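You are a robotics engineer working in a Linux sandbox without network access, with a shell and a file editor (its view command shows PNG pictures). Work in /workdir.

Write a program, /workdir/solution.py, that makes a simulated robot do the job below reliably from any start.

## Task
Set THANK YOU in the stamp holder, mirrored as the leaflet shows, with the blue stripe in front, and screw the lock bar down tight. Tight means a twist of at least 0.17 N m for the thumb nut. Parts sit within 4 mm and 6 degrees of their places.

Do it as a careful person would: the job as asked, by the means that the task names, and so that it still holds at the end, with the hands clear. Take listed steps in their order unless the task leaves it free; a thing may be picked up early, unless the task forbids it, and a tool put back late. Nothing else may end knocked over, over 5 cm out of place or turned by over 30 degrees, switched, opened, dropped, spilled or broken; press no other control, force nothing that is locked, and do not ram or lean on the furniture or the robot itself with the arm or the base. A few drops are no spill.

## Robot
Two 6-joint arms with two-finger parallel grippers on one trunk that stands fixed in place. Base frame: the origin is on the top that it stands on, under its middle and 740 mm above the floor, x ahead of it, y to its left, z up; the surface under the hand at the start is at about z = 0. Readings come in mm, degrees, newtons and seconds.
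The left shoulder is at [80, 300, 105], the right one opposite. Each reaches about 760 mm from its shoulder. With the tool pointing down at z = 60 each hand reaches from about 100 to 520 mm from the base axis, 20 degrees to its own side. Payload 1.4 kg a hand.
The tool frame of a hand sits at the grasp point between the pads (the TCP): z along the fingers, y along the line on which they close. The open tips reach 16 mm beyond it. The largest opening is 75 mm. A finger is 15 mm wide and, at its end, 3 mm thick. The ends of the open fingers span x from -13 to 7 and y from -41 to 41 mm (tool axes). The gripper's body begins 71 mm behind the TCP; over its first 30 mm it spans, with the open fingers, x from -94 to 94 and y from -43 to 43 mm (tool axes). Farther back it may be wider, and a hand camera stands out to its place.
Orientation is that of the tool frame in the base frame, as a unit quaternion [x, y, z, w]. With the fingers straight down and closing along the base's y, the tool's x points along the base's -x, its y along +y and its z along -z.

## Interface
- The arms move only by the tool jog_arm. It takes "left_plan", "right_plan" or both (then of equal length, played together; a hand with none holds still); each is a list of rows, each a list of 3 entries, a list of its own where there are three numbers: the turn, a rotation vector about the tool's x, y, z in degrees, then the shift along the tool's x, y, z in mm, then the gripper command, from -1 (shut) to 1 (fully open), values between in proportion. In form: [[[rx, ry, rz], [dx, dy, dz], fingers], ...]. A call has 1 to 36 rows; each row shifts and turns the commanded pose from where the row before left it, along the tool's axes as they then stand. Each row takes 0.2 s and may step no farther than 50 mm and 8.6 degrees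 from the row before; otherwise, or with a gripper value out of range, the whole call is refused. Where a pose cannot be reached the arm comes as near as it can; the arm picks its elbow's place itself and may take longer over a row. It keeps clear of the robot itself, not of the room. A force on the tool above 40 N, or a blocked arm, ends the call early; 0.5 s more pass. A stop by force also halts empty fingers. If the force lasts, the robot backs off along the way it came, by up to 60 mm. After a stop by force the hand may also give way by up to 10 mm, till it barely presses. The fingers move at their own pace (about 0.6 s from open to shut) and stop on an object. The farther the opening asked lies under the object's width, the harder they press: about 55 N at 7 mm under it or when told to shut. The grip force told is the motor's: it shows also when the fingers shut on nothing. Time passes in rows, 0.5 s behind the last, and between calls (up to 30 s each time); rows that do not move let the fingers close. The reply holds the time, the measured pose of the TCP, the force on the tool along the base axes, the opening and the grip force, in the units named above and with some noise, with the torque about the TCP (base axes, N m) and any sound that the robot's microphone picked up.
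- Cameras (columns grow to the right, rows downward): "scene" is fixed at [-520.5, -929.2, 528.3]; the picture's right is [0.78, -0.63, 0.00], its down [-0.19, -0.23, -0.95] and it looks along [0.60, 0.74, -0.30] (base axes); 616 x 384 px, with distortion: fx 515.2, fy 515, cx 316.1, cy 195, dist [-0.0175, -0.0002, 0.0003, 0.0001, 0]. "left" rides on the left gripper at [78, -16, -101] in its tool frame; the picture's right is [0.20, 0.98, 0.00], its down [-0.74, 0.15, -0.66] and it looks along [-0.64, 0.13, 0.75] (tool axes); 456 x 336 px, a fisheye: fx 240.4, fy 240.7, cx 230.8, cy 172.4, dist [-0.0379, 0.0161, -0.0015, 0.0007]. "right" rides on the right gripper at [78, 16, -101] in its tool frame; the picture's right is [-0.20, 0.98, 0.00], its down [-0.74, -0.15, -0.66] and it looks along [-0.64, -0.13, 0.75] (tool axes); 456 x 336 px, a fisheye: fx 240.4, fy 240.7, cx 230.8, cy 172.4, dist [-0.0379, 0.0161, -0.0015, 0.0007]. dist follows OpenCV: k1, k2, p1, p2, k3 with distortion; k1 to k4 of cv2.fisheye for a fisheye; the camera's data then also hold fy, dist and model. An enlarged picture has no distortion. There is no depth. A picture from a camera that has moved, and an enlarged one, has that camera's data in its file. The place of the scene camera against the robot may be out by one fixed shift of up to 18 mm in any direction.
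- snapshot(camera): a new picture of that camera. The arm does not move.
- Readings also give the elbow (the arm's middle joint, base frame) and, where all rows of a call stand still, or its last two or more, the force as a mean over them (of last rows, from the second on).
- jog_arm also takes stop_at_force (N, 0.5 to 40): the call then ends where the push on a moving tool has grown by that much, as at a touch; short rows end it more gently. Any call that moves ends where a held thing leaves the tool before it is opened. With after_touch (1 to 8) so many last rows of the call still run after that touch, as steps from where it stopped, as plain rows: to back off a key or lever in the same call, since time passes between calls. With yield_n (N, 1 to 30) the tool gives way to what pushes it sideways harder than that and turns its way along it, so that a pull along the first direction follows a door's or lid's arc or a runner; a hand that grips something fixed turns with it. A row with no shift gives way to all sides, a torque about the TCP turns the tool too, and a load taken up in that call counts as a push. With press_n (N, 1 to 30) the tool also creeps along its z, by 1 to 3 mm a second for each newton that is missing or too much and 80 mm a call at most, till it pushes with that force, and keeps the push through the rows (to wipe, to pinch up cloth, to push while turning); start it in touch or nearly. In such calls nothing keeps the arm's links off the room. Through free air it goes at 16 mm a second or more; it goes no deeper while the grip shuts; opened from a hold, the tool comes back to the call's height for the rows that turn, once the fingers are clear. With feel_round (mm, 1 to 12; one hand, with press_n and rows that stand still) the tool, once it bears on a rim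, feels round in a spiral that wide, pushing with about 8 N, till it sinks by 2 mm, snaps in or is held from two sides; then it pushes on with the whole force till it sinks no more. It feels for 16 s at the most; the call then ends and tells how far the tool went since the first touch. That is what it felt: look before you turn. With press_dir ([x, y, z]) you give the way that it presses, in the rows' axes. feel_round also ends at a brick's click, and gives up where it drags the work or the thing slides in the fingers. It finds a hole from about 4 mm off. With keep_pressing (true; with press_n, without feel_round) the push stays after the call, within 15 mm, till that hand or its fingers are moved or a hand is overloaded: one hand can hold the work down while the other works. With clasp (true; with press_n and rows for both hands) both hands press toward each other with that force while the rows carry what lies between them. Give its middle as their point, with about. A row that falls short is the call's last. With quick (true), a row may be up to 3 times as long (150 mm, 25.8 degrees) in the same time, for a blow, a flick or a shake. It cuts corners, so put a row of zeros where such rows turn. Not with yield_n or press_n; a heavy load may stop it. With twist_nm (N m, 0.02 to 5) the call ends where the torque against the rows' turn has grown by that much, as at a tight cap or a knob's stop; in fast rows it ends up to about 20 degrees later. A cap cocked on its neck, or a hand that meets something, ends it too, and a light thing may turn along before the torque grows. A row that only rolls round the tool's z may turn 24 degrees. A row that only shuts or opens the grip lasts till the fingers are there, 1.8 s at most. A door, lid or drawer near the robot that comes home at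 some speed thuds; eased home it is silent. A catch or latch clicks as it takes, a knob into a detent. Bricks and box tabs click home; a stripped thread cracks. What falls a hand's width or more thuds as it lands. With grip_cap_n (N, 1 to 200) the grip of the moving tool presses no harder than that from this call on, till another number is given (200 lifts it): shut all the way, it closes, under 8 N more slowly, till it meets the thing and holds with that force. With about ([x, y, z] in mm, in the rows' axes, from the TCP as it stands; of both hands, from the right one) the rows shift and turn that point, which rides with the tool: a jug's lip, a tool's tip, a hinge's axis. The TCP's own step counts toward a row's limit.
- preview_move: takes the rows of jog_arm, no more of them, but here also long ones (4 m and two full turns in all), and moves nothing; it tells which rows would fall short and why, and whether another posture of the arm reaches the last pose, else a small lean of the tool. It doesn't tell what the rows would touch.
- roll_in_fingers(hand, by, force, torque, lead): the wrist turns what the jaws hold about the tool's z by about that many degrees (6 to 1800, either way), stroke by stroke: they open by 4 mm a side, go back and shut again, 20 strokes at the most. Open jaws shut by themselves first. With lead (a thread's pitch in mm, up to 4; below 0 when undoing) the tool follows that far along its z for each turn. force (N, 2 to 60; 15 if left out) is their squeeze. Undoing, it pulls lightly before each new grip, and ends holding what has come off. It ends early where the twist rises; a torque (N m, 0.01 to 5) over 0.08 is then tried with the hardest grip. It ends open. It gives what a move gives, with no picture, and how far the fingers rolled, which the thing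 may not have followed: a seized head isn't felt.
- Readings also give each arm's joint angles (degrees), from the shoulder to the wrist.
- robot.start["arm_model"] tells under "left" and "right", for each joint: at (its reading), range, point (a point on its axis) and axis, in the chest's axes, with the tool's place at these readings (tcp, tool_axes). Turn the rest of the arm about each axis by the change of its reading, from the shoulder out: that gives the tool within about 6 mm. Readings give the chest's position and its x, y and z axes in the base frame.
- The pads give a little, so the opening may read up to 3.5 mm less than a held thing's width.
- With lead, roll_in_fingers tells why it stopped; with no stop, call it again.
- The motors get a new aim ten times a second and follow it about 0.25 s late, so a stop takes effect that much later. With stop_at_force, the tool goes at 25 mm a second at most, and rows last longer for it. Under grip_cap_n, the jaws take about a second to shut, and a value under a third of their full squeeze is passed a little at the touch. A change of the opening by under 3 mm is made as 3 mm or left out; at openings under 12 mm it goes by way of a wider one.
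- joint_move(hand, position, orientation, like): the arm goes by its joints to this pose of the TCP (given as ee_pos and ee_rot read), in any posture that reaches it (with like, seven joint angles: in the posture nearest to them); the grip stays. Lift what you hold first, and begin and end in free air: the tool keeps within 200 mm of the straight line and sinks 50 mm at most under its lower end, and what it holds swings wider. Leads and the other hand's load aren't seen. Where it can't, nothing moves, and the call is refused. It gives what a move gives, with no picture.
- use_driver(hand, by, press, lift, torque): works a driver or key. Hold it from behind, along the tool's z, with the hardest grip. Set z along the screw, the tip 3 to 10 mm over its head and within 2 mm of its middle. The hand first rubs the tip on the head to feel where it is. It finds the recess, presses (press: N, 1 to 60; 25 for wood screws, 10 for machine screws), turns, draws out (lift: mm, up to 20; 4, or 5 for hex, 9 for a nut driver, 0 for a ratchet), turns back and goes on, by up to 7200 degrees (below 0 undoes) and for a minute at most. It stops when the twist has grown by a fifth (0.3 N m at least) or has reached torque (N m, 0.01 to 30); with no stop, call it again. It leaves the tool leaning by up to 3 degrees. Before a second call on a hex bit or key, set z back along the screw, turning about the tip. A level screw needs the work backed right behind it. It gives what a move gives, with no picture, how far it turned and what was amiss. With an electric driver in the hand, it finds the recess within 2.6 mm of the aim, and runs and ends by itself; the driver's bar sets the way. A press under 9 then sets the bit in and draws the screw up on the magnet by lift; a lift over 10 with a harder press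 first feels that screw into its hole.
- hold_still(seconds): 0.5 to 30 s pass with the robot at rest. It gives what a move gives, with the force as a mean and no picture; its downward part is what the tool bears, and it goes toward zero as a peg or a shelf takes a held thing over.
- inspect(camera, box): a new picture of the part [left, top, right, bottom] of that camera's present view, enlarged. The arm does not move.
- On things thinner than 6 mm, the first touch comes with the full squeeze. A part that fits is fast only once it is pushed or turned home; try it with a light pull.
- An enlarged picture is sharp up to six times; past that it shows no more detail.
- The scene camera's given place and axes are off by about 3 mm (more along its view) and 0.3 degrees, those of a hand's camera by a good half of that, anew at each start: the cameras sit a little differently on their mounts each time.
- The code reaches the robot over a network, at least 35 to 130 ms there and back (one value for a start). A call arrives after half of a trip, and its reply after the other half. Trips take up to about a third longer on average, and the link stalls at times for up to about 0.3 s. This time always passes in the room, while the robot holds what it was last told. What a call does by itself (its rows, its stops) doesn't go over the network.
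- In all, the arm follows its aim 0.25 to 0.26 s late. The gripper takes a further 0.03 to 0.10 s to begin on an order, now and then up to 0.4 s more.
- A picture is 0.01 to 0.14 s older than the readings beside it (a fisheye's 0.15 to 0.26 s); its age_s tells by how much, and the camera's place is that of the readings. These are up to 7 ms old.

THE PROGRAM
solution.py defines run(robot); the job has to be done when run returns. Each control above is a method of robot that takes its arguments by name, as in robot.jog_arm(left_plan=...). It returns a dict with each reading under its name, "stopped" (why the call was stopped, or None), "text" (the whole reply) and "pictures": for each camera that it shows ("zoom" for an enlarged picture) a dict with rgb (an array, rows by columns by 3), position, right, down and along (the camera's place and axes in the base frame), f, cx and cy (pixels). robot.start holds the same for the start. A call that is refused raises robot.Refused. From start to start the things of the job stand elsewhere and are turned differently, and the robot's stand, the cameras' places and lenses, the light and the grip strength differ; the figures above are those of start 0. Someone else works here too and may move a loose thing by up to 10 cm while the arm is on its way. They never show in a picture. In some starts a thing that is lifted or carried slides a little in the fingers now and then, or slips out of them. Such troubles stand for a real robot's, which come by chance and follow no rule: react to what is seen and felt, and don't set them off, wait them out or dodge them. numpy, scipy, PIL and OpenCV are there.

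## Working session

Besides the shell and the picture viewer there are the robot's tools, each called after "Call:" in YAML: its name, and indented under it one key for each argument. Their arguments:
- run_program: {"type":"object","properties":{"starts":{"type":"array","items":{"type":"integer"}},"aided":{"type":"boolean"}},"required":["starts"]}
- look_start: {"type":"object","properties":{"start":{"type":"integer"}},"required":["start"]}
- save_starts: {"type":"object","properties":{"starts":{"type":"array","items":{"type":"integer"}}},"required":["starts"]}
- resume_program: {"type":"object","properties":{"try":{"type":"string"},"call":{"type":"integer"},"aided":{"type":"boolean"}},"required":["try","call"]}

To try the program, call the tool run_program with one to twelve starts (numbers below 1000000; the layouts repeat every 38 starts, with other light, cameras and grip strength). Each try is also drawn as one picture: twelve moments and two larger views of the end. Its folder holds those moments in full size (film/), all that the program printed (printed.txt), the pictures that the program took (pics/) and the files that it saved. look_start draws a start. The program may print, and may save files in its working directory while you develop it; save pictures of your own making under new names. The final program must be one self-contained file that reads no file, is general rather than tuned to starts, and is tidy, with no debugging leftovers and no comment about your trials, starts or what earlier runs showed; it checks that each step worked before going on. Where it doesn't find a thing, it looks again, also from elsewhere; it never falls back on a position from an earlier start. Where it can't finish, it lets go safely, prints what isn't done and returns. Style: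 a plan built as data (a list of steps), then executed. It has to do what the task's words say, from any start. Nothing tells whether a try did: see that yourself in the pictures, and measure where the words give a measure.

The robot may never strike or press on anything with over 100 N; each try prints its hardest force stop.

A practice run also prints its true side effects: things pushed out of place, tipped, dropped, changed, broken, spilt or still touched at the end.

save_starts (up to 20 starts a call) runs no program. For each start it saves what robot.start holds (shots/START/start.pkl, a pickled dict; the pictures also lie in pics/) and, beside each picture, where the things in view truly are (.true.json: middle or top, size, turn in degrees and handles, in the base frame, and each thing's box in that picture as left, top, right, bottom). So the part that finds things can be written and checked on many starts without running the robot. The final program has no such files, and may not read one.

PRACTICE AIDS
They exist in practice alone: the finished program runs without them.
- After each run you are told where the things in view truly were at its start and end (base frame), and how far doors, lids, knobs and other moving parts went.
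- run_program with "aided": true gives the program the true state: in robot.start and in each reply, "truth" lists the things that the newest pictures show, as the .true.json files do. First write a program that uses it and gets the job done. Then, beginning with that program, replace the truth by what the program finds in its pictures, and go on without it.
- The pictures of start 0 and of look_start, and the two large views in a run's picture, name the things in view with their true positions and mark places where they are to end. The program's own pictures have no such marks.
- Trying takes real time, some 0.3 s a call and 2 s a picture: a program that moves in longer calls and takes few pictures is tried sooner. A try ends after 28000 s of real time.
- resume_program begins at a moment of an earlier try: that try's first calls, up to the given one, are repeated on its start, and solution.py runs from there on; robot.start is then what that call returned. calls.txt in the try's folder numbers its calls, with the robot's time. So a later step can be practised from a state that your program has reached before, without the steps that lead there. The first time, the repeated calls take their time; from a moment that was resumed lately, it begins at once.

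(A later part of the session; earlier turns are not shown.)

```bash
cd /workdir && wc -l dev/parts/*.py && cat solution.py | head -30 && cat dev/parts/45_stray.py
```

```text
   193 dev/parts/10_geometry.py
   256 dev/parts/20_view.py
   208 dev/parts/30_shapes.py
   221 dev/parts/40_find.py
    77 dev/parts/45_stray.py
    88 dev/parts/50_calibration.py
   258 dev/parts/60_arm.py
   124 dev/parts/70_table.py
   201 dev/parts/75_plan.py
   221 dev/parts/80_look.py
   629 dev/parts/85_job.py
    52 dev/parts/90_run.py
  2528 total
import sys; sys.path.insert(0,'/workdir/dev')
import prog, tracer, x_onto
run=tracer.traced(prog,x_onto.script)
# ------------------------------------------------- things that lie anyhow

class Solid:
    """A convex body: points spread evenly over it, counted from its middle, and their outward directions."""
    patch = 8.0     # the area that a point stands for

    def __init__(self, shape, vertices, least_fit):
        self.shape, self.least_fit, self.middle = shape, least_fit, (vertices.min(0) + vertices.max(0)) / 2
        hull = ConvexHull(vertices - self.middle)
        a, b, c = triangles = hull.points[hull.simplices.T]
        faces = np.searchsorted(np.cumsum(norm(np.cross(b - a, c - a), 1) / 2), np.arange(0, hull.area - 1, self.patch))
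        self.points = (np.random.default_rng(0).dirichlet((1, 1, 1), len(faces)).T[..., None] * triangles[:, faces]).sum(0)
        self.normals = hull.equations[faces, :3]

    def as_it_lies(self, place):
        """The fallen shape that it is with its middle at this pose, and the place of that, a little under it."""
        foot = flat(*place[:2, 3], np.degrees(np.arctan2(place[1, 0], place[0, 0])), apply(place, self.points)[:, 2].min() - 2)
        return Fallen(self.shape, inv(foot) @ place @ shift(*-self.middle), place[2, 3] - foot[2, 3]), foot


NUT_RINGS = [round_edge((0, 0, z), radius, 1, BRASS, 24)[:, :3]
             for z, radius in ((0, NUT.boss_radius), (NUT.boss, NUT.radius), (NUT.high[2], NUT.radius))]
SOLIDS = (dict.fromkeys(BLOCKS.values(), Solid(Wood(20, 24, 30), corners(Block.low, Block.high), .25))
          | {BAR: Solid(BAR, corners(BAR.low, BAR.high), .5), NUT: Solid(NUT, np.vstack(NUT_RINGS), .15)})


def stuff_in(view, solid, known):
    """How much each pixel looks like a solid's stuff, from -1 to 1; the known things of its kind count for nothing."""
    red, green, blue = np.moveaxis(np.log(view.rgb), -1, 0)
    warm, yellow, light = (image - np.median(image[view.hand == 0]) for image in (red - blue, green - blue, red))
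    alike = {BAR: np.minimum(-.75 - light, warm + .4) / .3, NUT: (yellow - .43) / .12}.get(
        solid.shape, np.minimum(warm - .15, .5 - yellow) / .1)
    alike = cv2.morphologyEx(alike, cv2.MORPH_OPEN if solid.shape is BAR else cv2.MORPH_CLOSE, np.ones((6, 6), np.uint8))
    accounted = view.blank()
    for shape, place in known:
        if place[2, 3] > 20 and any(shape in [kind] + FALLEN[kind] for kind in SOLIDS if SOLIDS[kind] is solid):
            view.fill(accounted, bounds(shape, place, 1.5))
    return np.clip(alike, -1, 1.0 - accounted)


class Space:
    """The room round a point, in cells: how each looks in each of several views, and which the boxes take up."""
    step, size = 2.0, np.array([171, 171, 50])

    def __init__(self, centre, views, stuffs, boxes):
        self.cells = np.r_[centre - 170, 0] + self.step * np.moveaxis(np.indices(self.size), 0, -1)
        self.eyes = np.array([view.camera()[:3, 3] for view in views])
        shaded, low = np.zeros((*self.size, len(views) + 1), bool), self.cells[..., 2] < 46
        shaded[low] = np.transpose([hidden(self.cells[low], eye, boxes) for eye in [*self.eyes, np.r_[centre, 1e5]]])
        pixels = (view.pixels(apply(inv(view.camera()), self.cells)) for view in views)
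        self.looks = np.stack([sample(stuff.astype(np.float32), p) * view.shows(p)
                               for view, stuff, p in zip(views, stuffs, pixels)], -1) * ~shaded[..., :-1]
        self.taken = shaded[..., -1] | (self.cells[..., 2] == 0)

    def fits(self, solid, turns, middles):
        """How much of its stuff the solid covers in each of these poses: about 1 where it is in plain view."""
        index = (solid.points @ turns.transpose(0, 2, 1) + middles[:, None] - self.cells[0, 0, 0]) / self.step
        index = tuple(np.clip(index.round().astype(int), 0, self.size - 1).transpose(2, 0, 1))
        rays = (self.eyes - middles[:, None]) @ turns
        facing = np.maximum(solid.normals @ (rays / norm(rays, 2)[..., None]).transpose(0, 2, 1), 0)
        return 4 * (self.looks[index] * facing).mean((1, 2)) - 1.5 * self.taken[index].mean(1)

    def best_pose(self, solid, count=600):
        """The pose of the solid that fits best, and how well: many random ones are improved, and the poorer dropped."""
        random = np.random.default_rng(0)
        odds = np.maximum(self.looks.mean(3, dtype=float).ravel(), 1e-3) ** 4
        middles = random.choice(self.cells.reshape(-1, 3), count, p=odds / odds.sum())
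        turns, fits = Rotation.from_quat(random.normal(size=(count, 4))).as_matrix(), np.full(count, -np.inf)
        radii = np.array([norm(np.delete(solid.points, axis, 1), 1).max() for axis in range(3)])
        for size in np.geomspace(10, .4, 150):
            shifts, spins = size * random.random((len(fits), 1)) * random.normal(size=(2, len(fits), 3))
            tried = turns @ Rotation.from_rotvec(2 * spins / radii).as_matrix(), middles + shifts
            better = (tried_fits := self.fits(solid, *tried)) > fits
            turns[better], middles[better], fits[better] = tried[0][better], tried[1][better], tried_fits[better]
            keep = np.argsort(-fits)[:int(.98 * len(fits)) + 1]
            turns, middles, fits = turns[keep], middles[keep], fits[keep]
        return pose(turns[0], middles[0]), fits[0]
```

```bash
cd /workdir && cat dev/parts/85_job.py dev/parts/90_run.py
```

```text
# ----------------------------------------------------------------- the job

def folded(swing, glance=0):
    """Joint angles of a raised, drawn-in arm; at glance 1 or -1 its camera looks straight down, inward or outward."""
    return np.array([swing, -5, 90 + 7 * abs(glance), 84, 90 - 35 * glance, 90 * glance], float)


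SURVEY = [(-35, -1), (0, -1), (35, -1), (65, -1), (35, 1), (0, 1), (-35, 1), (-65, 1)]
LEVERS = np.array([9, 9, 6, 4, 3, 2.5])     # about how far a degree of each joint moves the hand
BACK, FRONT = 1, -1
RUBBING, TIGHT = .14, .38       # torques in N m as read; the wrist's own friction makes up to 0.1 of them


class Job:
    """The skills that the plan's steps are made of."""

    def __init__(self, robot):
        self.robot, self.calibration = robot, Calibration()
        self.arms = [Arm(robot, name, self.calibration) for name in SIDES]
        self.table = Table(self.calibration)
        self.eyes, self.planner = Eyes(self.table), Planner(self.table, self.arms)
        self.arm = None
        self.left_at = None     # where a thing last left the fingers without standing in a known place
        self.surveys, self.leeway = 0, 30
        self.holder_lost, self.holder_sought = False, None      # the latter: with how many things fitted

    @property
    def holder(self):
        return self.calibration.holder

    @property
    def load(self):
        return self.arm and self.arm.load

    # Getting about

    def moving_points(self, arm):
        points = hand_points(arm.width)
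        return np.vstack([points, apply(self.load.held, body_points(self.load.shape))]) if self.load else points

    def rise(self, arm):
        """Go straight up till the hand and its load are above the parts of the stamp."""
        missing = CLEAR - apply(arm.tool, self.moving_points(arm))[:, 2].min()
        if missing > 0:
            arm.follow([arm.joints_near(shift(z=z) @ arm.tool) for z in np.linspace(0, missing, 5)[1:]], .25)

    def travel(self, arm, goal, then=None):
        """Go to these joint angles by the way that keeps best clear of everything.

        If the tool is to go on to the pose then, there has to be room for it there.
        """
        self.use(arm)
        self.rise(arm)
        points = self.moving_points(arm)

        def stops(route, count):
            return [q for a, b in zip([arm.q] + route, route) for q in np.linspace(a, b, count(a, b) + 1)[1:]]

        def risk(route):
            bodies = [arm.body_at(q, points) for q in stops(route, lambda a, b: int(abs((b - a) * LEVERS).max() / 25) + 1)]
            return sum(self.table.chart.crowding(p) + max(CLEAR - 8 - p[:, 2].min(), 0) for p in bodies) + .3 * len(route)

        routes = [[goal]]
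        for least in ((130,), (170,), (215,), (100, 220), (170, 220)):
            with contextlib.suppress(Trouble):
                start, end = arm.raised(arm.tool, *least), arm.raised(arm.tool_at(goal), *least)
                routes += [[start, end, goal], [start, folded(min(start[0], 45)), folded(min(end[0], 45)), end, goal]]
        work = [] if then is None else [arm.joints_near(then)]
        arm.find_aim()
        for route in sorted(routes, key=risk):
            path = stops(route, lambda a, b: 30 // len(route))
            passed = arm.passable(path + work)
            if passed == len(path + work):
                return arm.follow(route)
            if passed >= len(path):
                break
        self.planner.avoid(arm, arm.tool_at(goal) if then is None else then, 15)
        raise Blocked("the robot itself is in the way")

    def use(self, arm):
        """Only one arm works at a time; the other waits folded."""
        if self.arm not in (arm, None):
            self.travel(self.arm, PARKED)
        self.arm = arm

    # Finding the things

    def unfold(self):
        for arm in self.arms:
            arm.follow([arm.raised(arm.tool, z) for z in np.linspace(arm.tool[2, 3], TALLEST + 40, 5)[1:]], .3)
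            arm.opening = 0
            arm.follow([folded(arm.q[0]), PARKED])

    def survey(self):
        """Look over the whole table from above, from other places each time."""
        self.use(None)
        offset = (0, 17, -12, 8)[self.surveys % 4]
        self.surveys += 1
        views, seen = [], []
        for arm in self.arms:
            arm.opening = 0
            for swing, glance in SURVEY:
                arm.follow([folded(swing + offset, glance)])
                views.append(self.eyes.scan(arm, seen))
            arm.follow([PARKED])
        if not self.eyes.has_holder:
            raise Trouble("no holder to be seen")
        self.table.loose = []
        for camera, shape, sight in seen:
            self.table.note(shape, standing(camera(), shape, sight), sight.score)
        self.table.chart = Chart(views, [(thing.shape, thing.place) for thing in self.table.loose] + [(HOLDER, self.holder)])

    def viewpoints(self, point, lowest=95):
        """Bring a camera over a point from one side after another, with the nearer arm first; gives the arm each time."""
        for arm in sorted(self.arms, key=lambda arm: norm(point - arm_foot(arm.side)[:2])):
            x, y = point - arm_foot(arm.side)[:2]
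            for roll, low in ((0, lowest + 25), (-70, lowest), (70, lowest)) if np.hypot(x, y) < 560 else ():
                with contextlib.suppress(Blocked):
                    places = (arm.joints_near(tool_down(*point, z, np.degrees(np.arctan2(y, x)) + roll)) for z in range(low, 230, 30))
                    goal = next((q for q in places if self.table.chart.crowding(arm.body_at(q, hand_points(FULL_OPENING))) < 2), None)
                    if goal is not None:
                        arm.opening = FULL_OPENING
                        self.travel(arm, goal)
                        yield arm

    def cameras(self, point):
        """The working arm as it stands, then the viewpoints."""
        return itertools.chain([self.arm] if self.arm and norm(self.arm.tool[:2, 3] - point) < 100 else [], self.viewpoints(point))

    def calibrate(self):
        """Each arm looks at the holder from three sides, which tells how it differs from its readings."""
        for arm in self.viewpoints(self.holder[:2, 3]):
            self.eyes.see_holder(arm, reach=10)

    def check_holder(self, arm, covers=(), reach=5):
        """Look at the holder; if it does not show from here, it first has to be seen from elsewhere."""
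        if not self.eyes.see_holder(arm, covers, reach) and self.holder_sought != len(self.table.fitted):
            self.holder_lost = True
            raise Trouble("the holder is not to be seen")

    def seek_holder(self):
        if not any(self.eyes.see_holder(arm, reach=10) for arm in self.viewpoints(self.holder[:2, 3])):
            self.survey()
        self.holder_lost, self.holder_sought = False, len(self.table.fitted)

    def search(self, shape, point):
        """Look round a point from one side after another; tells whether that has shown one more thing of this shape."""
        known = len(self.table.candidates(shape))
        for arm in self.cameras(point):
            self.eyes.look_round(arm, point, shape is BAR)
            if len(self.table.candidates(shape)) > known:
                return True
        return False

    def find_stray(self, solid, point):
        """Look at a point from all sides; gives the pose of a solid that lies near it, or None."""
        views, table = [], self.table
        for arm in self.viewpoints(point, 125):
            self.eyes.see_holder(arm)
            self.eyes.see_blocks(arm, self.row_of(FRONT) + self.row_of(BACK))
            views.append(arm.zoom(square(point, 100)))
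        if len(views) < 2:
            return None
        space = Space(point, views, [stuff_in(view, solid, self.eyes.known_in(view)) for view in views],
                      table.loose_boxes() + table.holder_boxes() + table.fitted_boxes())
        place, fit = space.best_pose(solid)
        return place if fit > solid.least_fit else None

    def retrieve(self, shape, point):
        """If a thing has fallen on the holder or against something near this point, bring it to the bare table."""
        solid = SOLIDS[shape]
        place = self.find_stray(solid, point)
        if place is None or not self.table.on_holder(place) and self.search(shape, place[:2, 3]):
            return
        self.left_at = place[:2, 3]
        arm, tool, width = self.planner.pinch(solid, place)
        self.planner.avoid(arm, tool, 2)
        arm.opening = width + 12
        self.travel(arm, arm.joints_near(shift(z=25) @ tool @ shift(z=-25)), tool)
        self.eyes.see_holder(arm)
        arm.ease(tool @ shift(z=-24), tool @ shift(z=-23), tool, step=4)
        if abs(arm.miss(tool)[3:]).max() > 7:
            raise Trouble("the fingers did not get round it")
        arm.grip(0, grip_cap_n=200)
        lying, foot = solid.as_it_lies(place)
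        held = inv(arm.tool) @ foot
        arm.slide(shift(z=CLEAR - foot[2, 3]) @ arm.tool, speed=.2)
        if arm.width < 7:
            raise Trouble("the grip missed it")
        arm.load = Load(arm, lying, held)
        self.set_down(spot := self.planner.spot_for(arm.load))
        self.table.forget(spot)
        self.left_at = None
        self.search(shape, spot[:2, 3])

    def locate(self, shape):
        """The likeliest loose thing of this shape; one that has gone astray is sought ever more widely."""
        point, self.left_at = self.left_at, None
        if point is not None and (self.table.on_holder(shift(*point, 0)) and self.retrieve(shape, self.holder[:2, 3])
                                  or not self.search(shape, point)):
            self.retrieve(shape, self.holder[:2, 3])
        if not self.table.candidates(shape):
            self.survey()
        if not self.table.candidates(shape):
            self.retrieve(shape, self.holder[:2, 3] if point is None else point)
        if not self.table.candidates(shape):
            raise Trouble("it is nowhere to be seen")
        return self.table.candidates(shape)[0]

    # Taking and setting down

    def approach(self, thing, move):
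        """Go above a thing and look; tells whether it lies as the move expects."""
        arm, shape = move.grasp.arm, thing.shape
        self.use(arm)
        arm.opening = move.grasp.width + 16
        tool = move.source @ move.grasp.reach
        self.travel(arm, arm.joints_near(shift(z=CLEAR - 5) @ tool), tool)
        self.table.loose.remove(thing)
        seen = self.eyes.look_over(arm, thing.place[:2, 3], 55)
        found = [other for other in seen if other.shape is shape]
        if (shape in (BAR, BAR_ON_SIDE) + ROUND or thing.weight > 2) and not found and all(apart(other.place, thing.place) > 14 for other in seen) \
                and (place := self.eyes.measure(arm, shape, move.source, 8)) is not None:
            found = [self.table.note(shape, place, 2)]
        for other in found:
            place = min(copies(shape, other.place), key=lambda place: abs(yaw_of(inv(move.source) @ place)))
            if apart(place, move.source) < 15 and abs(yaw_of(inv(move.source) @ place)) < 16:
                move.source = flat(*place[:2, 3], yaw_of(move.source if shape in ROUND else place))
                return True
        if not found:
            self.planner.avoid(arm, tool, 4)
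            self.left_at = thing.place[:2, 3]
        return False

    def take(self, shape, move):
        arm, grasp = move.grasp.arm, move.grasp
        gap = clearance(apply(move.source @ grasp.reach, hand_points(grasp.width + 8)), self.table.obstacles(move.source))
        arm.opening = grasp.width + 8 + 2 * np.clip((gap - 2) / 2, 0, 3)
        arm.slide(APPROACH @ move.source @ grasp.reach, speed=.4)
        place = self.eyes.measure(arm, shape, move.source)
        if place is None:
            raise Trouble("it is not there any more")
        place = flat(*place[:2, 3], yaw_of(move.source if shape in ROUND else place))
        tool = place @ grasp.reach
        if arm.can_jiggle(tool):
            arm.ease(shift(z=-4) @ APPROACH @ tool, shift(z=-5) @ APPROACH @ tool, tool, step=4)
            if abs(arm.tool[2, 3] - tool[2, 3]) < 6:
                arm.settle(place, inv(grasp.reach), np.array([3, 3, 3, 1.5, 1.5, 1.5]), 2)
        else:
            with contextlib.suppress(Interrupted):
                arm.slide(tool, speed=.1)
        if abs(arm.miss(place, inv(grasp.reach))[3:]).max() > 4.5:
            raise Trouble("the fingers did not get round it")
        arm.grip(0, grip_cap_n=200)
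        if abs(arm.width + .8 - grasp.width) > (6 if shape in FALLEN_BLOCKS else 3.2):
            raise Trouble("the grip missed it")
        held = inv(arm.tool) @ tool @ inv(grasp.pose)
        held[1, 3] -= apply(held, (0, 0, shape.grip_height))[1]
        self.table.forget(place)
        arm.load = Load(arm, shape, held)

    def pick_up(self, thing, move):
        """Lift a thing as the move says; tells whether that was possible."""
        try:
            if not self.approach(thing, move):
                return False
            self.take(thing.shape, move)
        except Trouble as trouble:
            self.planner.avoid(move.grasp.arm, move.source @ move.grasp.reach, 8)
            if isinstance(trouble, Blocked):
                return False
            raise
        self.rise(self.arm)
        self.load.look()
        return True

    def let_go(self, gap):
        """Open the fingers by this much on each side, and lift the hand."""
        arm = self.arm
        arm.grip(arm.width + 1 + 2 * gap)
        arm.load = None
        if abs(arm.tool[2, 1]) > .6:    # one finger is under the thing
            arm.slide(arm.tool @ shift(z=-15), speed=.2)
        self.rise(arm)

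    def set_down(self, place):
        load, arm = self.load, self.arm
        self.travel(arm, arm.joints_near(shift(z=CLEAR) @ place @ inv(load.held)), place @ inv(load.held))
        known = load.look()
        self.eyes.look_over(arm, place[:2, 3], 70)
        if not self.planner.is_free(load.shape, place, self.table.obstacles()):
            raise Trouble("its place on the table is taken")
        arm.follow([arm.joints_near(shift(z=z) @ place @ inv(load.held)) for z in (45, 30, 15)], .3)
        arm.ease(shift(z=-2) @ place @ inv(load.held), step=4)
        if self.height() > place[2, 3] + 12:
            raise Trouble("it did not reach the table")
        if known and tilt_of(place) < 5:
            self.table.note(load.shape, flat(*load.place[:2, 3], yaw_of(load.place)), 10)
        else:
            self.left_at = place[:2, 3]
        self.let_go(5)

    def fetch(self, shape, goals, lift, away=0):
        """Get a thing into a hand so that it can go to one of the goals in the holder; gives that goal."""
        for _ in range(30):
            thing = self.locate(shape)
            try:
                move = self.planner.righting(thing) if thing.shape is not shape else self.planner.fitting(
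                    thing, [self.holder @ goal for goal in goals], self.holder @ lift @ inv(self.holder), away)
< truncated lines 310-365 >
...gers did not get round its rib")
            arm.grip(0, grip_cap_n=200)
            if not -4 < arm.width - 2 * POCKET_INNER < 1.5:
                raise Trouble("the grip missed its rib")
            held, self.leeway = inv(arm.tool) @ self.holder, 12
            try:
                arm.follow([arm.joints_for(round_rib(yaw)) for yaw in np.linspace(start, end, 40)[1:]], .4)
            finally:
                self.calibration.reset_holder(arm.tool @ held)
            self.let_go(7)
            self.check_holder(arm, reach=10)
        raise Trouble("it does not turn")

    # Fitting the parts

    def carrying(self, goal):
        """The pose of the tool that has the load at this place in the holder."""
        return self.holder @ goal @ inv(self.load.held)

    def height(self):
        return self.load.place[2, 3]

    def aim(self):
        """Look at the load and at the holder under it."""
        load = self.load
        known = load.look()
        slid = to_vector(inv(load.taken) @ load.held)
        slid[3:] += np.cross(np.radians(slid[:3]), (0, 0, load.shape.grip_height))
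        if not known or norm(slid[:3]) > 14 or norm(slid[3:]) > 6:
            raise Trouble("it has shifted in the fingers")
        self.check_holder(load.arm, [box(load.shape.low, load.shape.high, load.place)])

    def row_of(self, row):
        return [thing for thing in self.table.fitted if thing.place[1, 3] * row > 0]

    def confirm(self, blocks):
        """Look from one place after another till these blocks were seen to sit in their pockets; gives those that do not."""
        for arm in self.cameras(self.holder[:2, 3]):
            self.eyes.see_holder(arm)
            seen = self.eyes.see_blocks(arm, blocks)
            blocks = [block for block in blocks if block not in seen]
            if not blocks:
                break
        return blocks

    def insert(self, shape, row, x):
        """Stand a block in a pocket: down beside its neighbour onto the rib, out to the wall, then down and home."""
        middle = row * POCKET_MIDDLE
        neighbour = min(self.row_of(row), key=lambda other: abs(other.place[0, 3] - x), default=None)
        away = np.sign(x - neighbour.place[0, 3]) if neighbour else -1
        high = away * max(away * x, away * neighbour.place[0, 3] + 24) if neighbour else min(x, LAST_LANE)
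        low = np.clip(high, -LAST_LANE, LAST_LANE)
        self.fetch(shape, [shift(x, middle, FLOOR)], shift(high - x, -2.5 * row, 43), away)
        arm = self.arm

        def at(along, outward, z):
            return self.carrying(shift(along, middle + row * outward, z))

        self.travel(arm, arm.joints_near(at(high, -2.5, CLEAR)))
        for _ in range(3):
            self.aim()
            arm.ease(at(high, -2.5, 51), step=4, fading=3)
            self.aim()
            arm.ease(at(high, -2.5, 48), at(high, -2.5, 27), fading=2)
            if self.height() < 33:
                arm.ease(at(low, -2.5, 26), at(low, -2.5, 25), at(low, -2.5, 16), at(low, 3, 16), at(low, 3, 9), at(x + 1.5, 1.5, 9))
            for along, outward in ((0, 5), (1.5, 7), (-1.5, 7)):
                if FLOOR + 2 < self.height() < WALL_TOP - 2:
                    arm.ease(at(low + along, outward, self.height()), at(low + along, outward - 1, 9), at(x + 1.5, 1.5, 9))
            if self.height() < FLOOR + 3:
                self.table.fitted.append(Thing(shape, shift((inv(self.holder) @ self.load.place)[0, 3], middle, FLOOR)))
                return self.let_go(6.5)
            arm.ease(at(low, -1, 30), at(high, -1, 55), step=4, fading=2)
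        raise Trouble("it does not go in")

    def set_block(self, name, row, x):
        if not self.table.fitted_at(BLOCKS[name], x):
            self.insert(BLOCKS[name], row, x)
        block = self.table.fitted[-1]
        if self.confirm([block]):
            self.table.fitted.remove(block)
            raise Trouble("it does not sit in its pocket")

    def check_rows(self):
        for row in (FRONT, BACK):
            amiss = self.confirm(self.row_of(row))
            if amiss:
                raise Trouble(" and ".join(block.shape.name for block in amiss) + " not seen in place")

    def rub(self, tool_at, has_sunk):
        """Move the tool round in ever wider rings till what it presses on has sunk."""
        for radius in (1.5, 3, 4.5):
            if not has_sunk():
                self.arm.ease(*[tool_at(*rot_z(angle)[:2, 0] * radius) for angle in range(0, 361, 45)], step=1.6, fading=2)

    def thread_on(self, goal, tolerance, sight):
        """Bring the hole or holes of the load over the studs, and feel them onto them; sight takes the aim."""
        arm, load = self.arm, self.load

        def over(height, x=0.0, y=0.0):
            return shift(x, y, STUD_TOP + height - goal[2, 3]) @ goal

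        def has_sunk():
            return self.height() < STUD_TOP - 3.3

        self.travel(arm, arm.joints_near(self.carrying(over(CLEAR - STUD_TOP))))
        for _ in range(4):
            sight()
            arm.ease(self.carrying(over(8)), self.carrying(over(7)), self.carrying(over(3)), step=4)
            arm.settle(self.holder @ over(3), load.held, tolerance, 2)
            arm.ease(self.carrying(over(-6)), step=1.5, fading=3)
            self.rub(lambda x, y: self.carrying(over(-6, x, y)), has_sunk)
            arm.ease(self.carrying(over(-10)), step=2, fading=4)
            if has_sunk():
                load.look()
                foot = apply(inv(self.holder @ goal) @ load.place, corners(load.shape.low, load.shape.high)[::2])
                if foot[:, 2].max() + goal[2, 3] < STUD_TOP - 1 and norm(foot.mean(0)[:2]) < 4.5:
                    return
            arm.ease(shift(z=STUD_TOP + 6 - self.height()) @ arm.tool, self.carrying(over(20)), step=3, fading=1)
        raise Trouble("it does not go on")

    def set_bar(self):
        if not self.table.fitted_at(BAR, 0):
            goal = self.fetch(BAR, [shift(z=STUD_TOP - 6)], shift(z=26))
            self.thread_on(goal, np.array([2, 1, .35, 1, 1, 1.5]), self.aim)
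            self.table.fitted.append(Thing(BAR, shift(z=RIB_TOP)))
            self.let_go(2)

    def come_over_rib(self, x, opening):
        """Bring the fingers over this point of the rib, closing across it; gives the arm, and its pose for a height of the tips."""
        def tool_at(yaw, tips=RIB_TOP + 6):
            return self.holder @ tool_down(x, 0, tips + TIP, yaw)

        arm, yaw, _ = self.best_stroke(tool_at, [(1, yaw, yaw) for yaw in (0, 180)])
        arm.opening = opening
        self.travel(arm, arm.joints_near(tool_at(yaw, CLEAR)))
        self.check_holder(arm)
        return arm, functools.partial(tool_at, yaw)

    def bar_is_down(self):
        """Feel with the shut fingers whether the bar lies on the rib."""
        top = RIB_TOP + BAR.high[2]
        arm, tips_at = self.come_over_rib(0, 0)
        arm.ease(tips_at(52), tips_at(51), tips_at(top - 8), step=4, fading=4)
        height = arm.tool[2, 3] - TIP
        arm.ease(tips_at(54), step=6, fading=1)
        return height < top + 2.3

    def work_down(self, x):
        """Take the bar by one end and rub it down its stud."""
        arm, tips_at = self.come_over_rib(x, 2 * BAR.high[1] + 14)
        arm.ease(tips_at(47), tips_at(46), tips_at(WALL_TOP + 2), step=4)
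        if abs(arm.miss(tips_at(WALL_TOP + 2))[3:]).max() > 4:
            raise Trouble("the fingers did not get round it")
        arm.grip(0, grip_cap_n=200)
        start = arm.tool[2, 3]
        self.rub(lambda dx, dy: shift(dx, dy) @ tips_at(RIB_TOP + 1), lambda: arm.tool[2, 3] < start - 3)
        self.let_go(5)

    def seat_bar(self):
        """The bar may hang on a stud's step or a wall's edge; then work its ends down in turn."""
        for x in (STUD_X + 3, -STUD_X - 3):
            if self.bar_is_down():
                return
            self.work_down(x)
        if not self.bar_is_down():
            raise Trouble("it does not go down")

    def set_nut(self, x):
        place = shift(x, 0, THREAD_TOP)

        def sight():
            self.arm.follow([self.arm.joints_near(self.carrying(shift(z=CLEAR - THREAD_TOP) @ goal) @ shift(x=-9))])
            self.aim()
            self.eyes.see_part(self.arm, STUD, shift(x, 0, STUD_TOP), [box(NUT.low, NUT.high, self.load.place)])

        if not self.table.fitted_at(NUT, x):
            goal = self.fetch(NUT, [place @ flat(0, 0, yaw) for yaw in (0, -25, 25)], shift(z=26))
            self.thread_on(goal, np.array([2, 2, 8, .7, .7, 1.2]), sight)
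            self.table.fitted.append(Thing(NUT, place))
            self.let_go(5)
        if not any(self.eyes.see_part(arm, NUT, place) for arm in self.cameras(apply(self.holder, (x, 0, 0))[:2])):
            self.table.fitted.pop()
            raise Trouble("it does not sit on its stud")

    # Screwing down

    def round_stud(self, nut, yaw, lift=0.0):
        """The pose of the tool that has the pads round a nut; yaw counts from the holder's rib."""
        return self.holder @ nut.place @ tool_down(0, 0, NUT.grip_height + lift, yaw) @ PAD

    def twist(self, arm, nut, start, end):
        """Turn a nut clockwise from one yaw of the hand to another; gives the torque that the hand then bears."""
        yaws = np.linspace(start, end, int((start - end) / 8) + 2)
        arm.drag([arm.joints_for(self.round_stud(nut, yaw)) for yaw in yaws[1:]])
        nut.place[2, 3] = max(nut.place[2, 3] - (start - end) / 360 * PITCH, NUT_SEAT)
        return arm.reply[arm.name + "_ft_torque"][2]

    def regrip(self, arm, nut, yaw, look):
        """Open the fingers, lift them clear, turn the hand back to yaw and take hold of the nut again."""
        if arm is not self.arm or apart(arm.tool, self.round_stud(nut, yaw)) > 12 or arm.opening > 0:
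            arm.opening = 2 * NUT.radius + 8
            self.travel(arm, arm.joints_near(self.round_stud(nut, yaw, 30)))
            self.eyes.see_holder(arm)
            look = True
        else:
            arm.grip(2 * NUT.radius + 8)
            now = yaw + wrap(yaw_of(arm.tool @ inv(self.round_stud(nut, yaw))) + 135) - 135
            arm.follow([arm.joints_near(self.round_stud(nut, now, 15))], .4)
            arm.follow([arm.joints_near(self.round_stud(nut, turn, 15)) for turn in np.linspace(now, yaw, 8)], 1)
        if look and not self.eyes.see_part(arm, NUT, nut.place):
            self.check_holder(arm)
        arm.ease(self.round_stud(nut, yaw, 11), self.round_stud(nut, yaw, 10), self.round_stud(nut, yaw), step=4, fading=5)
        if abs(arm.miss(self.round_stud(nut, yaw))[3:]).max() > 4:
            raise Trouble("the fingers did not get round the nut")
        arm.grip(0, grip_cap_n=200)
        if not -4 < arm.width - 2 * NUT.radius < 1.5:
            raise Trouble("the grip missed the nut")

    def tighten(self, x):
        """Screw a nut down stroke by stroke, till two grips in a row have met the torque."""
        nut = self.table.fitted_at(NUT, x)

        def aslant(yaw):
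            return max(abs(wrap(yaw, 180)) - 25, 0)

        arm, start, end = self.best_stroke(functools.partial(self.round_stud, nut), [
            (span - 1.5 * (aslant(start) + aslant(start - span)), start, start - span)
            for start in range(0, 360, 10) for span in range(60, 240, 10)])
        was_tight = False
        for stroke in range(int(12 * 360 / (start - end))):
            self.regrip(arm, nut, start, stroke % 2 == 0)
            yaw, torque = start, RUBBING if was_tight else 0
            while yaw > end and torque < TIGHT:
                step = 7 if torque >= RUBBING else 24 if nut.place[2, 3] < NUT_SEAT + 2 else 80
                torque = self.twist(arm, nut, yaw, max(yaw - step, end))
                yaw -= step
            if torque >= TIGHT and was_tight and start - yaw < 90:
                return self.let_go(4)
            was_tight = torque >= TIGHT
        raise Trouble("it does not get tight")

    # Ending well

    def recover(self):
        """Get the working hand free and clear, setting down what it holds."""
        arm = self.arm
        if arm is None:
            return
        arm.read(self.robot.hold_still(seconds=.5))
        if self.load and not self.load.is_there():
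            self.left_at, arm.load = self.load.place[:2, 3], None
        if self.load:
            self.planner.avoid(arm, arm.tool, 1.5)
            self.set_down(self.planner.spot_for(self.load))
        elif arm.opening == 0:
            self.let_go(4)
        self.rise(arm)
        if self.holder_lost:
            self.seek_holder()

    def finish(self):
        self.holder_lost = False
        self.recover()
        self.use(None)
# ---------------------------------------------------------------- the plan

PLAN = [
    ("raise the arms", Job.unfold),
    ("find the parts", Job.survey),
    ("measure the arms against the holder", Job.calibrate),
    ("turn the blue stripe to the front", Job.face_front),
    ("set T", Job.set_block, "T", BACK, 41.1),
    ("set H", Job.set_block, "H", BACK, 21.1),
    ("set A", Job.set_block, "A", BACK, 1.1),
    ("set N", Job.set_block, "N", BACK, -18.9),
    ("set K", Job.set_block, "K", BACK, -38.9),
    ("set Y", Job.set_block, "Y", FRONT, 16.0),
    ("set O", Job.set_block, "O", FRONT, -4.0),
    ("set U", Job.set_block, "U", FRONT, -24.0),
    ("set the right heart", Job.set_block, "heart", FRONT, 41.1),
    ("set the left heart", Job.set_block, "heart", FRONT, -38.9),
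    ("check both rows", Job.check_rows),
    ("put the lock bar on", Job.set_bar),
    ("get the lock bar down onto the rib", Job.seat_bar),
    ("put the right nut on", Job.set_nut, STUD_X),
    ("put the left nut on", Job.set_nut, -STUD_X),
    ("tighten the right nut", Job.tighten, STUD_X),
    ("tighten the left nut", Job.tighten, -STUD_X),
    ("take the hands away", Job.finish),
]
DISPENSABLE = (Job.face_front, Job.check_rows, Job.seat_bar)     # the rest is still worth doing without these
ATTEMPTS = 6


def carry_out(job, title, skill, *arguments):
    """Try a step till it works; tells whether it did."""
    for _ in range(ATTEMPTS):
        try:
            skill(job, *arguments)
            return True
        except (Trouble, job.robot.Refused) as trouble:
            print(f"{title}: {trouble}")
        for _ in range(ATTEMPTS):
            with contextlib.suppress(Trouble, job.robot.Refused):
                job.recover()
                break
    return False


def run(robot):
    job, undone = Job(robot), []
    for title, skill, *arguments in PLAN:
        stuck = any(other not in DISPENSABLE for _, other in undone)
        if stuck and skill is not Job.finish or not carry_out(job, title, skill, *arguments):
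            undone.append((title, skill))
    print("Not done: " + "; ".join(title for title, _ in undone) if undone else "THANK YOU is set and the lock bar is tight.")
```

```bash
cd /workdir && sed -n 300,370p dev/parts/85_job.py; cat dev/parts/75_plan.py
```

```text
            self.left_at = place[:2, 3]
        self.let_go(5)

    def fetch(self, shape, goals, lift, away=0):
        """Get a thing into a hand so that it can go to one of the goals in the holder; gives that goal."""
        for _ in range(30):
            thing = self.locate(shape)
            try:
                move = self.planner.righting(thing) if thing.shape is not shape else self.planner.fitting(
                    thing, [self.holder @ goal for goal in goals], self.holder @ lift @ inv(self.holder), away)
            except Trouble:
                self.table.loose.remove(thing)
                self.left_at = thing.place[:2, 3]
                raise
            goal = inv(self.holder) @ move.target
            if self.pick_up(thing, move):
                if move.last and thing.shape is shape:
                    return goal
                self.set_down(move.target)
        raise Trouble("it cannot be got hold of")

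    # Turning the holder

    def best_stroke(self, tool_at, strokes):
        """Choose an arm and one of the strokes: each is its worth and its first and last yaw, in whole tens."""
        best = (0, None)
        for arm in self.arms:
            efforts = {yaw: self.planner.effort(arm, tool_at(yaw), shift(z=15), 34, []) for yaw in range(0, 360, 10)}
            for worth, start, end in strokes:
                worst = max(efforts[yaw % 360] for yaw in range(min(start, end), max(start, end) + 1, 10))
                best = max(best, (worth / (1 + worst / 15), arm, start, end), key=lambda option: option[0])
        if best[1] is None:
            raise Trouble("it is out of reach")
        return best[1:]

    def make_room(self):
        """Take the stamp's parts out of the circle that the holder sweeps; tells whether that is clear now."""
        for _ in range(10):
            near = [thing for thing in self.table.loose if SWEPT_RADIUS > norm(
                apply(thing.place, body_points(thing.shape))[:, :2] - self.holder[:2, 3], 1).min()]
            if not near or any(thing.shape.name in SPARE_LETTERS for thing in near):
                return not near
            move = self.planner.aside(near[0], box((-SWEPT_RADIUS,) * 3, (SWEPT_RADIUS,) * 3, flat(*self.holder[:2, 3], 0)))
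            if self.pick_up(near[0], move):
                self.set_down(move.target)
        return False

    def face_front(self):
        """Turn the holder by its rib till the blue stripe is in front."""
        def round_rib(yaw, lift=0.0):
            return self.holder @ tool_down(0, 0, FLOOR + 7 + lift, yaw) @ PAD

        for _ in range(5):
            missing = wrap(FRONT_YAW - yaw_of(self.holder))
            if abs(missing) < self.leeway:
                return
            if not self.make_room():
                raise Trouble("there is no room to turn it")
            arm, start, end = self.best_stroke(round_rib, [(abs(missing) - abs(wrap(missing - turn)), start, start + turn)
                                                           for start in (0, 180) for turn in range(-220, 221, 10)])
            arm.opening = 2 * POCKET_INNER + 20
            self.travel(arm, arm.joints_near(round_rib(start, CLEAR - FLOOR)))
            self.check_holder(arm)
            arm.ease(round_rib(start, 16), round_rib(start, 15), round_rib(start), step=4)
            if abs(arm.miss(round_rib(start))[3:]).max() > 4:
                raise Trouble("the fingers did not get round its rib")
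            arm.grip(0, grip_cap_n=200)
            if not -4 < arm.width - 2 * POCKET_INNER < 1.5:
                raise Trouble("the grip missed its rib")
            held, self.leeway = inv(arm.tool) @ self.holder, 12
            try:
# ---------------------------------------------------------- choosing moves

LEANS = (10, 0, 20, 30, -10, -20)
TIP = 16                        # from the TCP to the fingertips
PAD = shift(1.7, 0, -10)        # from the middle of the pads to the TCP
APPROACH = shift(z=25)          # the fingers come straight down from this far above a grip
BODY = np.array([(x, y, z) for x in np.linspace(-94, 94, 9) for z in (-71, -110, -150)
                 for y in np.linspace(-47, 47, 7 if (abs(x), z) == (94, -71) else 4)])


def hand_points(opening):
    """Points on the fingers and the body of a hand, in the tool's axes."""
    heights = [16, 9, 2, -10, -30, -50]
    sections = [np.interp(heights, [row[0] for row in FINGER[::-1]], [row[k] for row in FINGER[::-1]]) for k in (1, 2, 3)]
    return np.vstack([BODY, [[x, side * (opening / 2 + y), z] for z, back, front, thick in zip(heights, *sections)
                             for x in np.linspace(back, front, 4) for y in (0, thick) for side in (-1, 1)]])


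def body_points(shape):
    counts = np.ceil((np.array(shape.high) - shape.low) / 12).astype(int) + 1
    return np.array(list(itertools.product(*map(np.linspace, shape.low, shape.high, counts))))


def copies(shape, place):
    """The places that look the same as this one."""
    return [place @ flat(0, 0, turn) for turn in range(0, 360, 360 // shape.turns)]


@dataclass(eq=False)
class Grasp:
    arm: Arm
    reach: np.ndarray       # the pose of the open hand, in the thing's axes
    pose: np.ndarray        # and of the shut one, to which the thing aligns itself
    width: float
    effort: float


@dataclass
class Move:
    """Take a thing from source and bring it to target; last tells whether that is its goal."""
    effort: float
    grasp: Grasp
    source: np.ndarray
    target: np.ndarray
    last: bool = False


class Planner:
    """Chooses the arm and the grip for a thing, and a place to set it down where one grip will not do."""
    DETOUR = 6.0

    def __init__(self, table, arms):
        self.table, self.arms, self.failures = table, arms, []

    def avoid(self, arm, tool, penalty):
        """From now on, poses like this one count as more awkward."""
        self.failures.append((arm, tool, penalty))

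    def grasps(self, shape, turns, leans, sways=(0,), offsets=(0,), away=0):
        """Grips on a thing on the table; away is the side of its x on which it will have no neighbour."""
        grasps = []
        for arm, turn, lean, sway, offset in itertools.product(self.arms, turns, leans, sways, offsets):
            overhang = max(.2 * (lean - 10) * away * np.cos(np.radians(turn)), 0)
            height = shape.grip_height + .09 * abs(lean) + .08 * abs(sway)
            pads = flat(away * min(2 + overhang, 5), 0, turn) @ tool_down(offset, 0, height, 0, lean)
            effort = (.025 * abs(lean - shape.lean) + .1 * max(abs(lean) - 25, 0) + .3 * (turn % 180 > 0) + .6 * overhang
                      + .006 * sway ** 2 + .3 * abs(offset))
            grasps.append(Grasp(arm, pads @ pose(rot_x(sway)) @ PAD, pads @ PAD, 2 * shape.high[1 if turn % 180 == 0 else 0], effort))
        return grasps

    def effort(self, arm, tool, lift, opening, boxes):
        """How awkward it is to have the tool at this pose, coming from where lift would shift it."""
        joints = [arm.joints_for(tool), arm.joints_for(lift @ tool)]
        room = min(map(joint_room, joints))
        if room < 3:
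            return np.inf
        gap = min(gap_to_robot(arm.side, q) for q in joints + [2 * joints[1] - joints[0]])
        points = arm.body_at(joints[0], hand_points(opening))
        if gap < -3 or (clear := clearance(points, boxes)) < -1.5 or (crowding := self.table.chart.crowding(points)) > 14:
            return np.inf
        penalties = [penalty if np.trace(tool[:3, :3].T @ bad[:3, :3]) > 2.975 else penalty / 8
                     for other, bad, penalty in self.failures if other is arm and apart(tool, bad) < 40]
        return (.1 * max(10 - room, 0) + .08 * max(55 - joints[0][2], 0) + .015 * max(35 - gap, 0) ** 2 + sum(penalties)
                + .3 * max(5 - clear, 0) ** 2 + crowding)

    def options(self, grasps, places, boxes, taking=False, lift=APPROACH):
        """For each grasp that can be had: the effort at the easiest of these places, and that place."""
        best = {grasp: min(((self.effort(grasp.arm, place @ (grasp.reach if taking else grasp.pose), lift, grasp.width + 9, boxes),
                             place) for place in places), key=lambda option: option[0]) for grasp in grasps}
        return {grasp: option for grasp, option in best.items() if option[0] < np.inf}

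    @staticmethod
    def join(sources, targets, last=False):
        moves = [Move(grasp.effort + sources[grasp][0] + targets[grasp][0], grasp, sources[grasp][1], targets[grasp][1], last)
                 for grasp in sources if grasp in targets]
        return min(moves, key=lambda move: move.effort, default=None)

    @staticmethod
    def easiest(options, count=3):
        """The few easiest grasps of each arm."""
        ranked = sorted(options, key=lambda grasp: options[grasp][0] + grasp.effort)
        return [grasp for side in SIDES.values() for grasp in [g for g in ranked if g.arm.side == side][:count]]

    def is_free(self, shape, place, boxes):
        points = apply(place, body_points(shape))
        return self.table.chart.height(points, 10).max() < 30 and clearance(points + (0, 0, 10), boxes) > 10

    def free_spots(self, shape, near, boxes, count=8):
        """Bare places to set a thing down, each at every turn, beginning with those near a point."""
        grid = np.array(list(itertools.product(np.arange(160, 480, 25), np.arange(-650, 651, 25))), float)
        ease = np.min([abs(norm(grid - arm_foot(side)[:2], 1) - 340) for side in SIDES.values()], 0)
        taken = []
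        for point in grid[np.argsort(norm(grid - near, 1) + 1.5 * ease)]:
            if len(taken) < count and self.table.chart.height(point, 10) < 30 and all(norm(point - other) > 55 for other in taken):
                places = [flat(*point, yaw) for yaw in range(0, 360 // shape.turns, 30)]
                places = [place for place in places if self.is_free(shape, place, boxes)]
                if places:
                    taken.append(point)
                    yield places

    def removals(self, thing, near, boxes):
        """For one free spot after another: the moves that bring a thing there."""
        shape = thing.shape
        grasps = self.grasps(shape, shape.grips, LEANS + (40, -30), shape.sways, (0, -4, 4))
        sources = self.options(grasps, copies(shape, thing.place), self.table.obstacles(thing.place), True)
        for places in self.free_spots(shape, near, boxes, 12):
            moves = [self.join(sources, self.options(self.easiest(sources), copies(shape, place), boxes)) for place in places]
            yield [move for move in moves if move]

    def next_move(self, thing, targets):
        """The move that takes a thing to one of the targets, or the first of two."""
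        if not targets:
            raise Trouble("its goal is out of reach")
        shape, boxes = thing.shape, self.table.obstacles(thing.place)
        best = self.join(self.options(targets, copies(shape, thing.place), boxes, True), targets, True)
        least, floor = best.effort if best else np.inf, min(effort + grasp.effort for grasp, (effort, _) in targets.items())
        spots = self.removals(thing, next(iter(targets.values()))[1][:2, 3], boxes)
        while least > floor + self.DETOUR and (moves := next(spots, None)) is not None:
            for first in moves:
                second = self.join(self.options(self.easiest(targets), copies(shape, first.target), boxes, True), targets)
                if second and first.effort + second.effort + self.DETOUR / 2 < least:
                    best, least = first, first.effort + second.effort + self.DETOUR / 2
        if best is None:
            raise Trouble("it is out of reach")
        return best

    def fitting(self, thing, goals, lift, away):
        """The next move toward one of these places in the holder."""
        grasps = self.grasps(thing.shape, (0, 180), LEANS, away=away)
        return self.next_move(thing, self.options(grasps, goals, self.table.loose_boxes(thing.place), lift=lift))

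    def righting(self, thing):
        """The next move toward tipping a fallen thing over."""
        shape, boxes = thing.shape, self.table.obstacles(thing.place)
        goals = [place @ shape.tipped for places in self.free_spots(shape, thing.place[:2, 3], boxes) for place in places]
        grasps = self.grasps(shape, (0,), np.negative(shape.tipping_leans)) + self.grasps(shape, (180,), shape.tipping_leans)
        return self.next_move(thing, self.options(grasps, goals, boxes) if goals else {})

    def aside(self, thing, room):
        """The move that takes a thing out of a box."""
        spots = self.removals(thing, thing.place[:2, 3], self.table.obstacles(thing.place) + [room])
        moves = list(itertools.chain(*itertools.islice(spots, 3)))
        if not moves:
            raise Trouble(f"{thing.shape.name} is out of reach")
        return min(moves, key=lambda move: move.effort)

    def pinch(self, solid, place):
        """The arm, the pose of its tool and the width of the best grip on a solid that lies anyhow."""
        points, normals = apply(place, solid.points), solid.normals @ place[:3, :3].T
        boxes = self.table.loose_boxes() + self.table.holder_boxes() + self.table.fitted_boxes()
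        grips = []
        for yaw, lean, sway, along, bite in itertools.product(
                range(0, 360, 15), LEANS, (0, -18, 18), range(-60, 61, 20) if solid.shape is BAR else (0,), range(8, -9, -3)):
            tool = tool_down(*apply(place, (along, 0, 0)), yaw, lean) @ pose(rot_x(sway)) @ shift(z=bite - TIP)
            (x, y, z), across = apply(inv(tool), points).T, normals @ tool[:3, 1]
            between = (abs(x) < 7) & (z < TIP - 1)
            contact = min(np.maximum(side * across[between] - .8, 0).sum() for side in (-1, 1)) / .2 * solid.patch
            if contact > 15 and np.ptp(y[between]) < 42:
                grips.append((200 / contact + .02 * (abs(lean) + abs(sway) + abs(along)),
                              tool @ shift(y=(y[between].min() + y[between].max()) / 2), np.ptp(y[between])))
        best = (np.inf, None)
        for (cost, tool, width), arm in itertools.product(sorted(grips, key=lambda grip: grip[0]), self.arms):
            if cost < best[0]:
                effort = sum(self.effort(arm, tool, APPROACH, width + play, boxes) for play in (0, 12)) / 2
                best = min(best, (cost + effort, arm, tool, width), key=lambda option: option[0])
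        if best[1] is None:
            raise Trouble("the fingers cannot get at it")
        return best[1:]

    def spot_for(self, load):
        """A place on the table for what a hand holds."""
        arm, boxes, best = load.arm, self.table.obstacles(), (np.inf, None)
        for places in self.free_spots(load.shape, arm.tool[:2, 3], boxes):
            for place in itertools.chain(*(copies(load.shape, place) for place in places)):
                effort = self.effort(arm, place @ inv(load.held), APPROACH, arm.width + 10, boxes)
                best = min(best, (effort, place), key=lambda option: option[0])
            if best[0] < 1:
                break
        if best[1] is None:
            raise Trouble("no room to set it down")
        return best[1]
```

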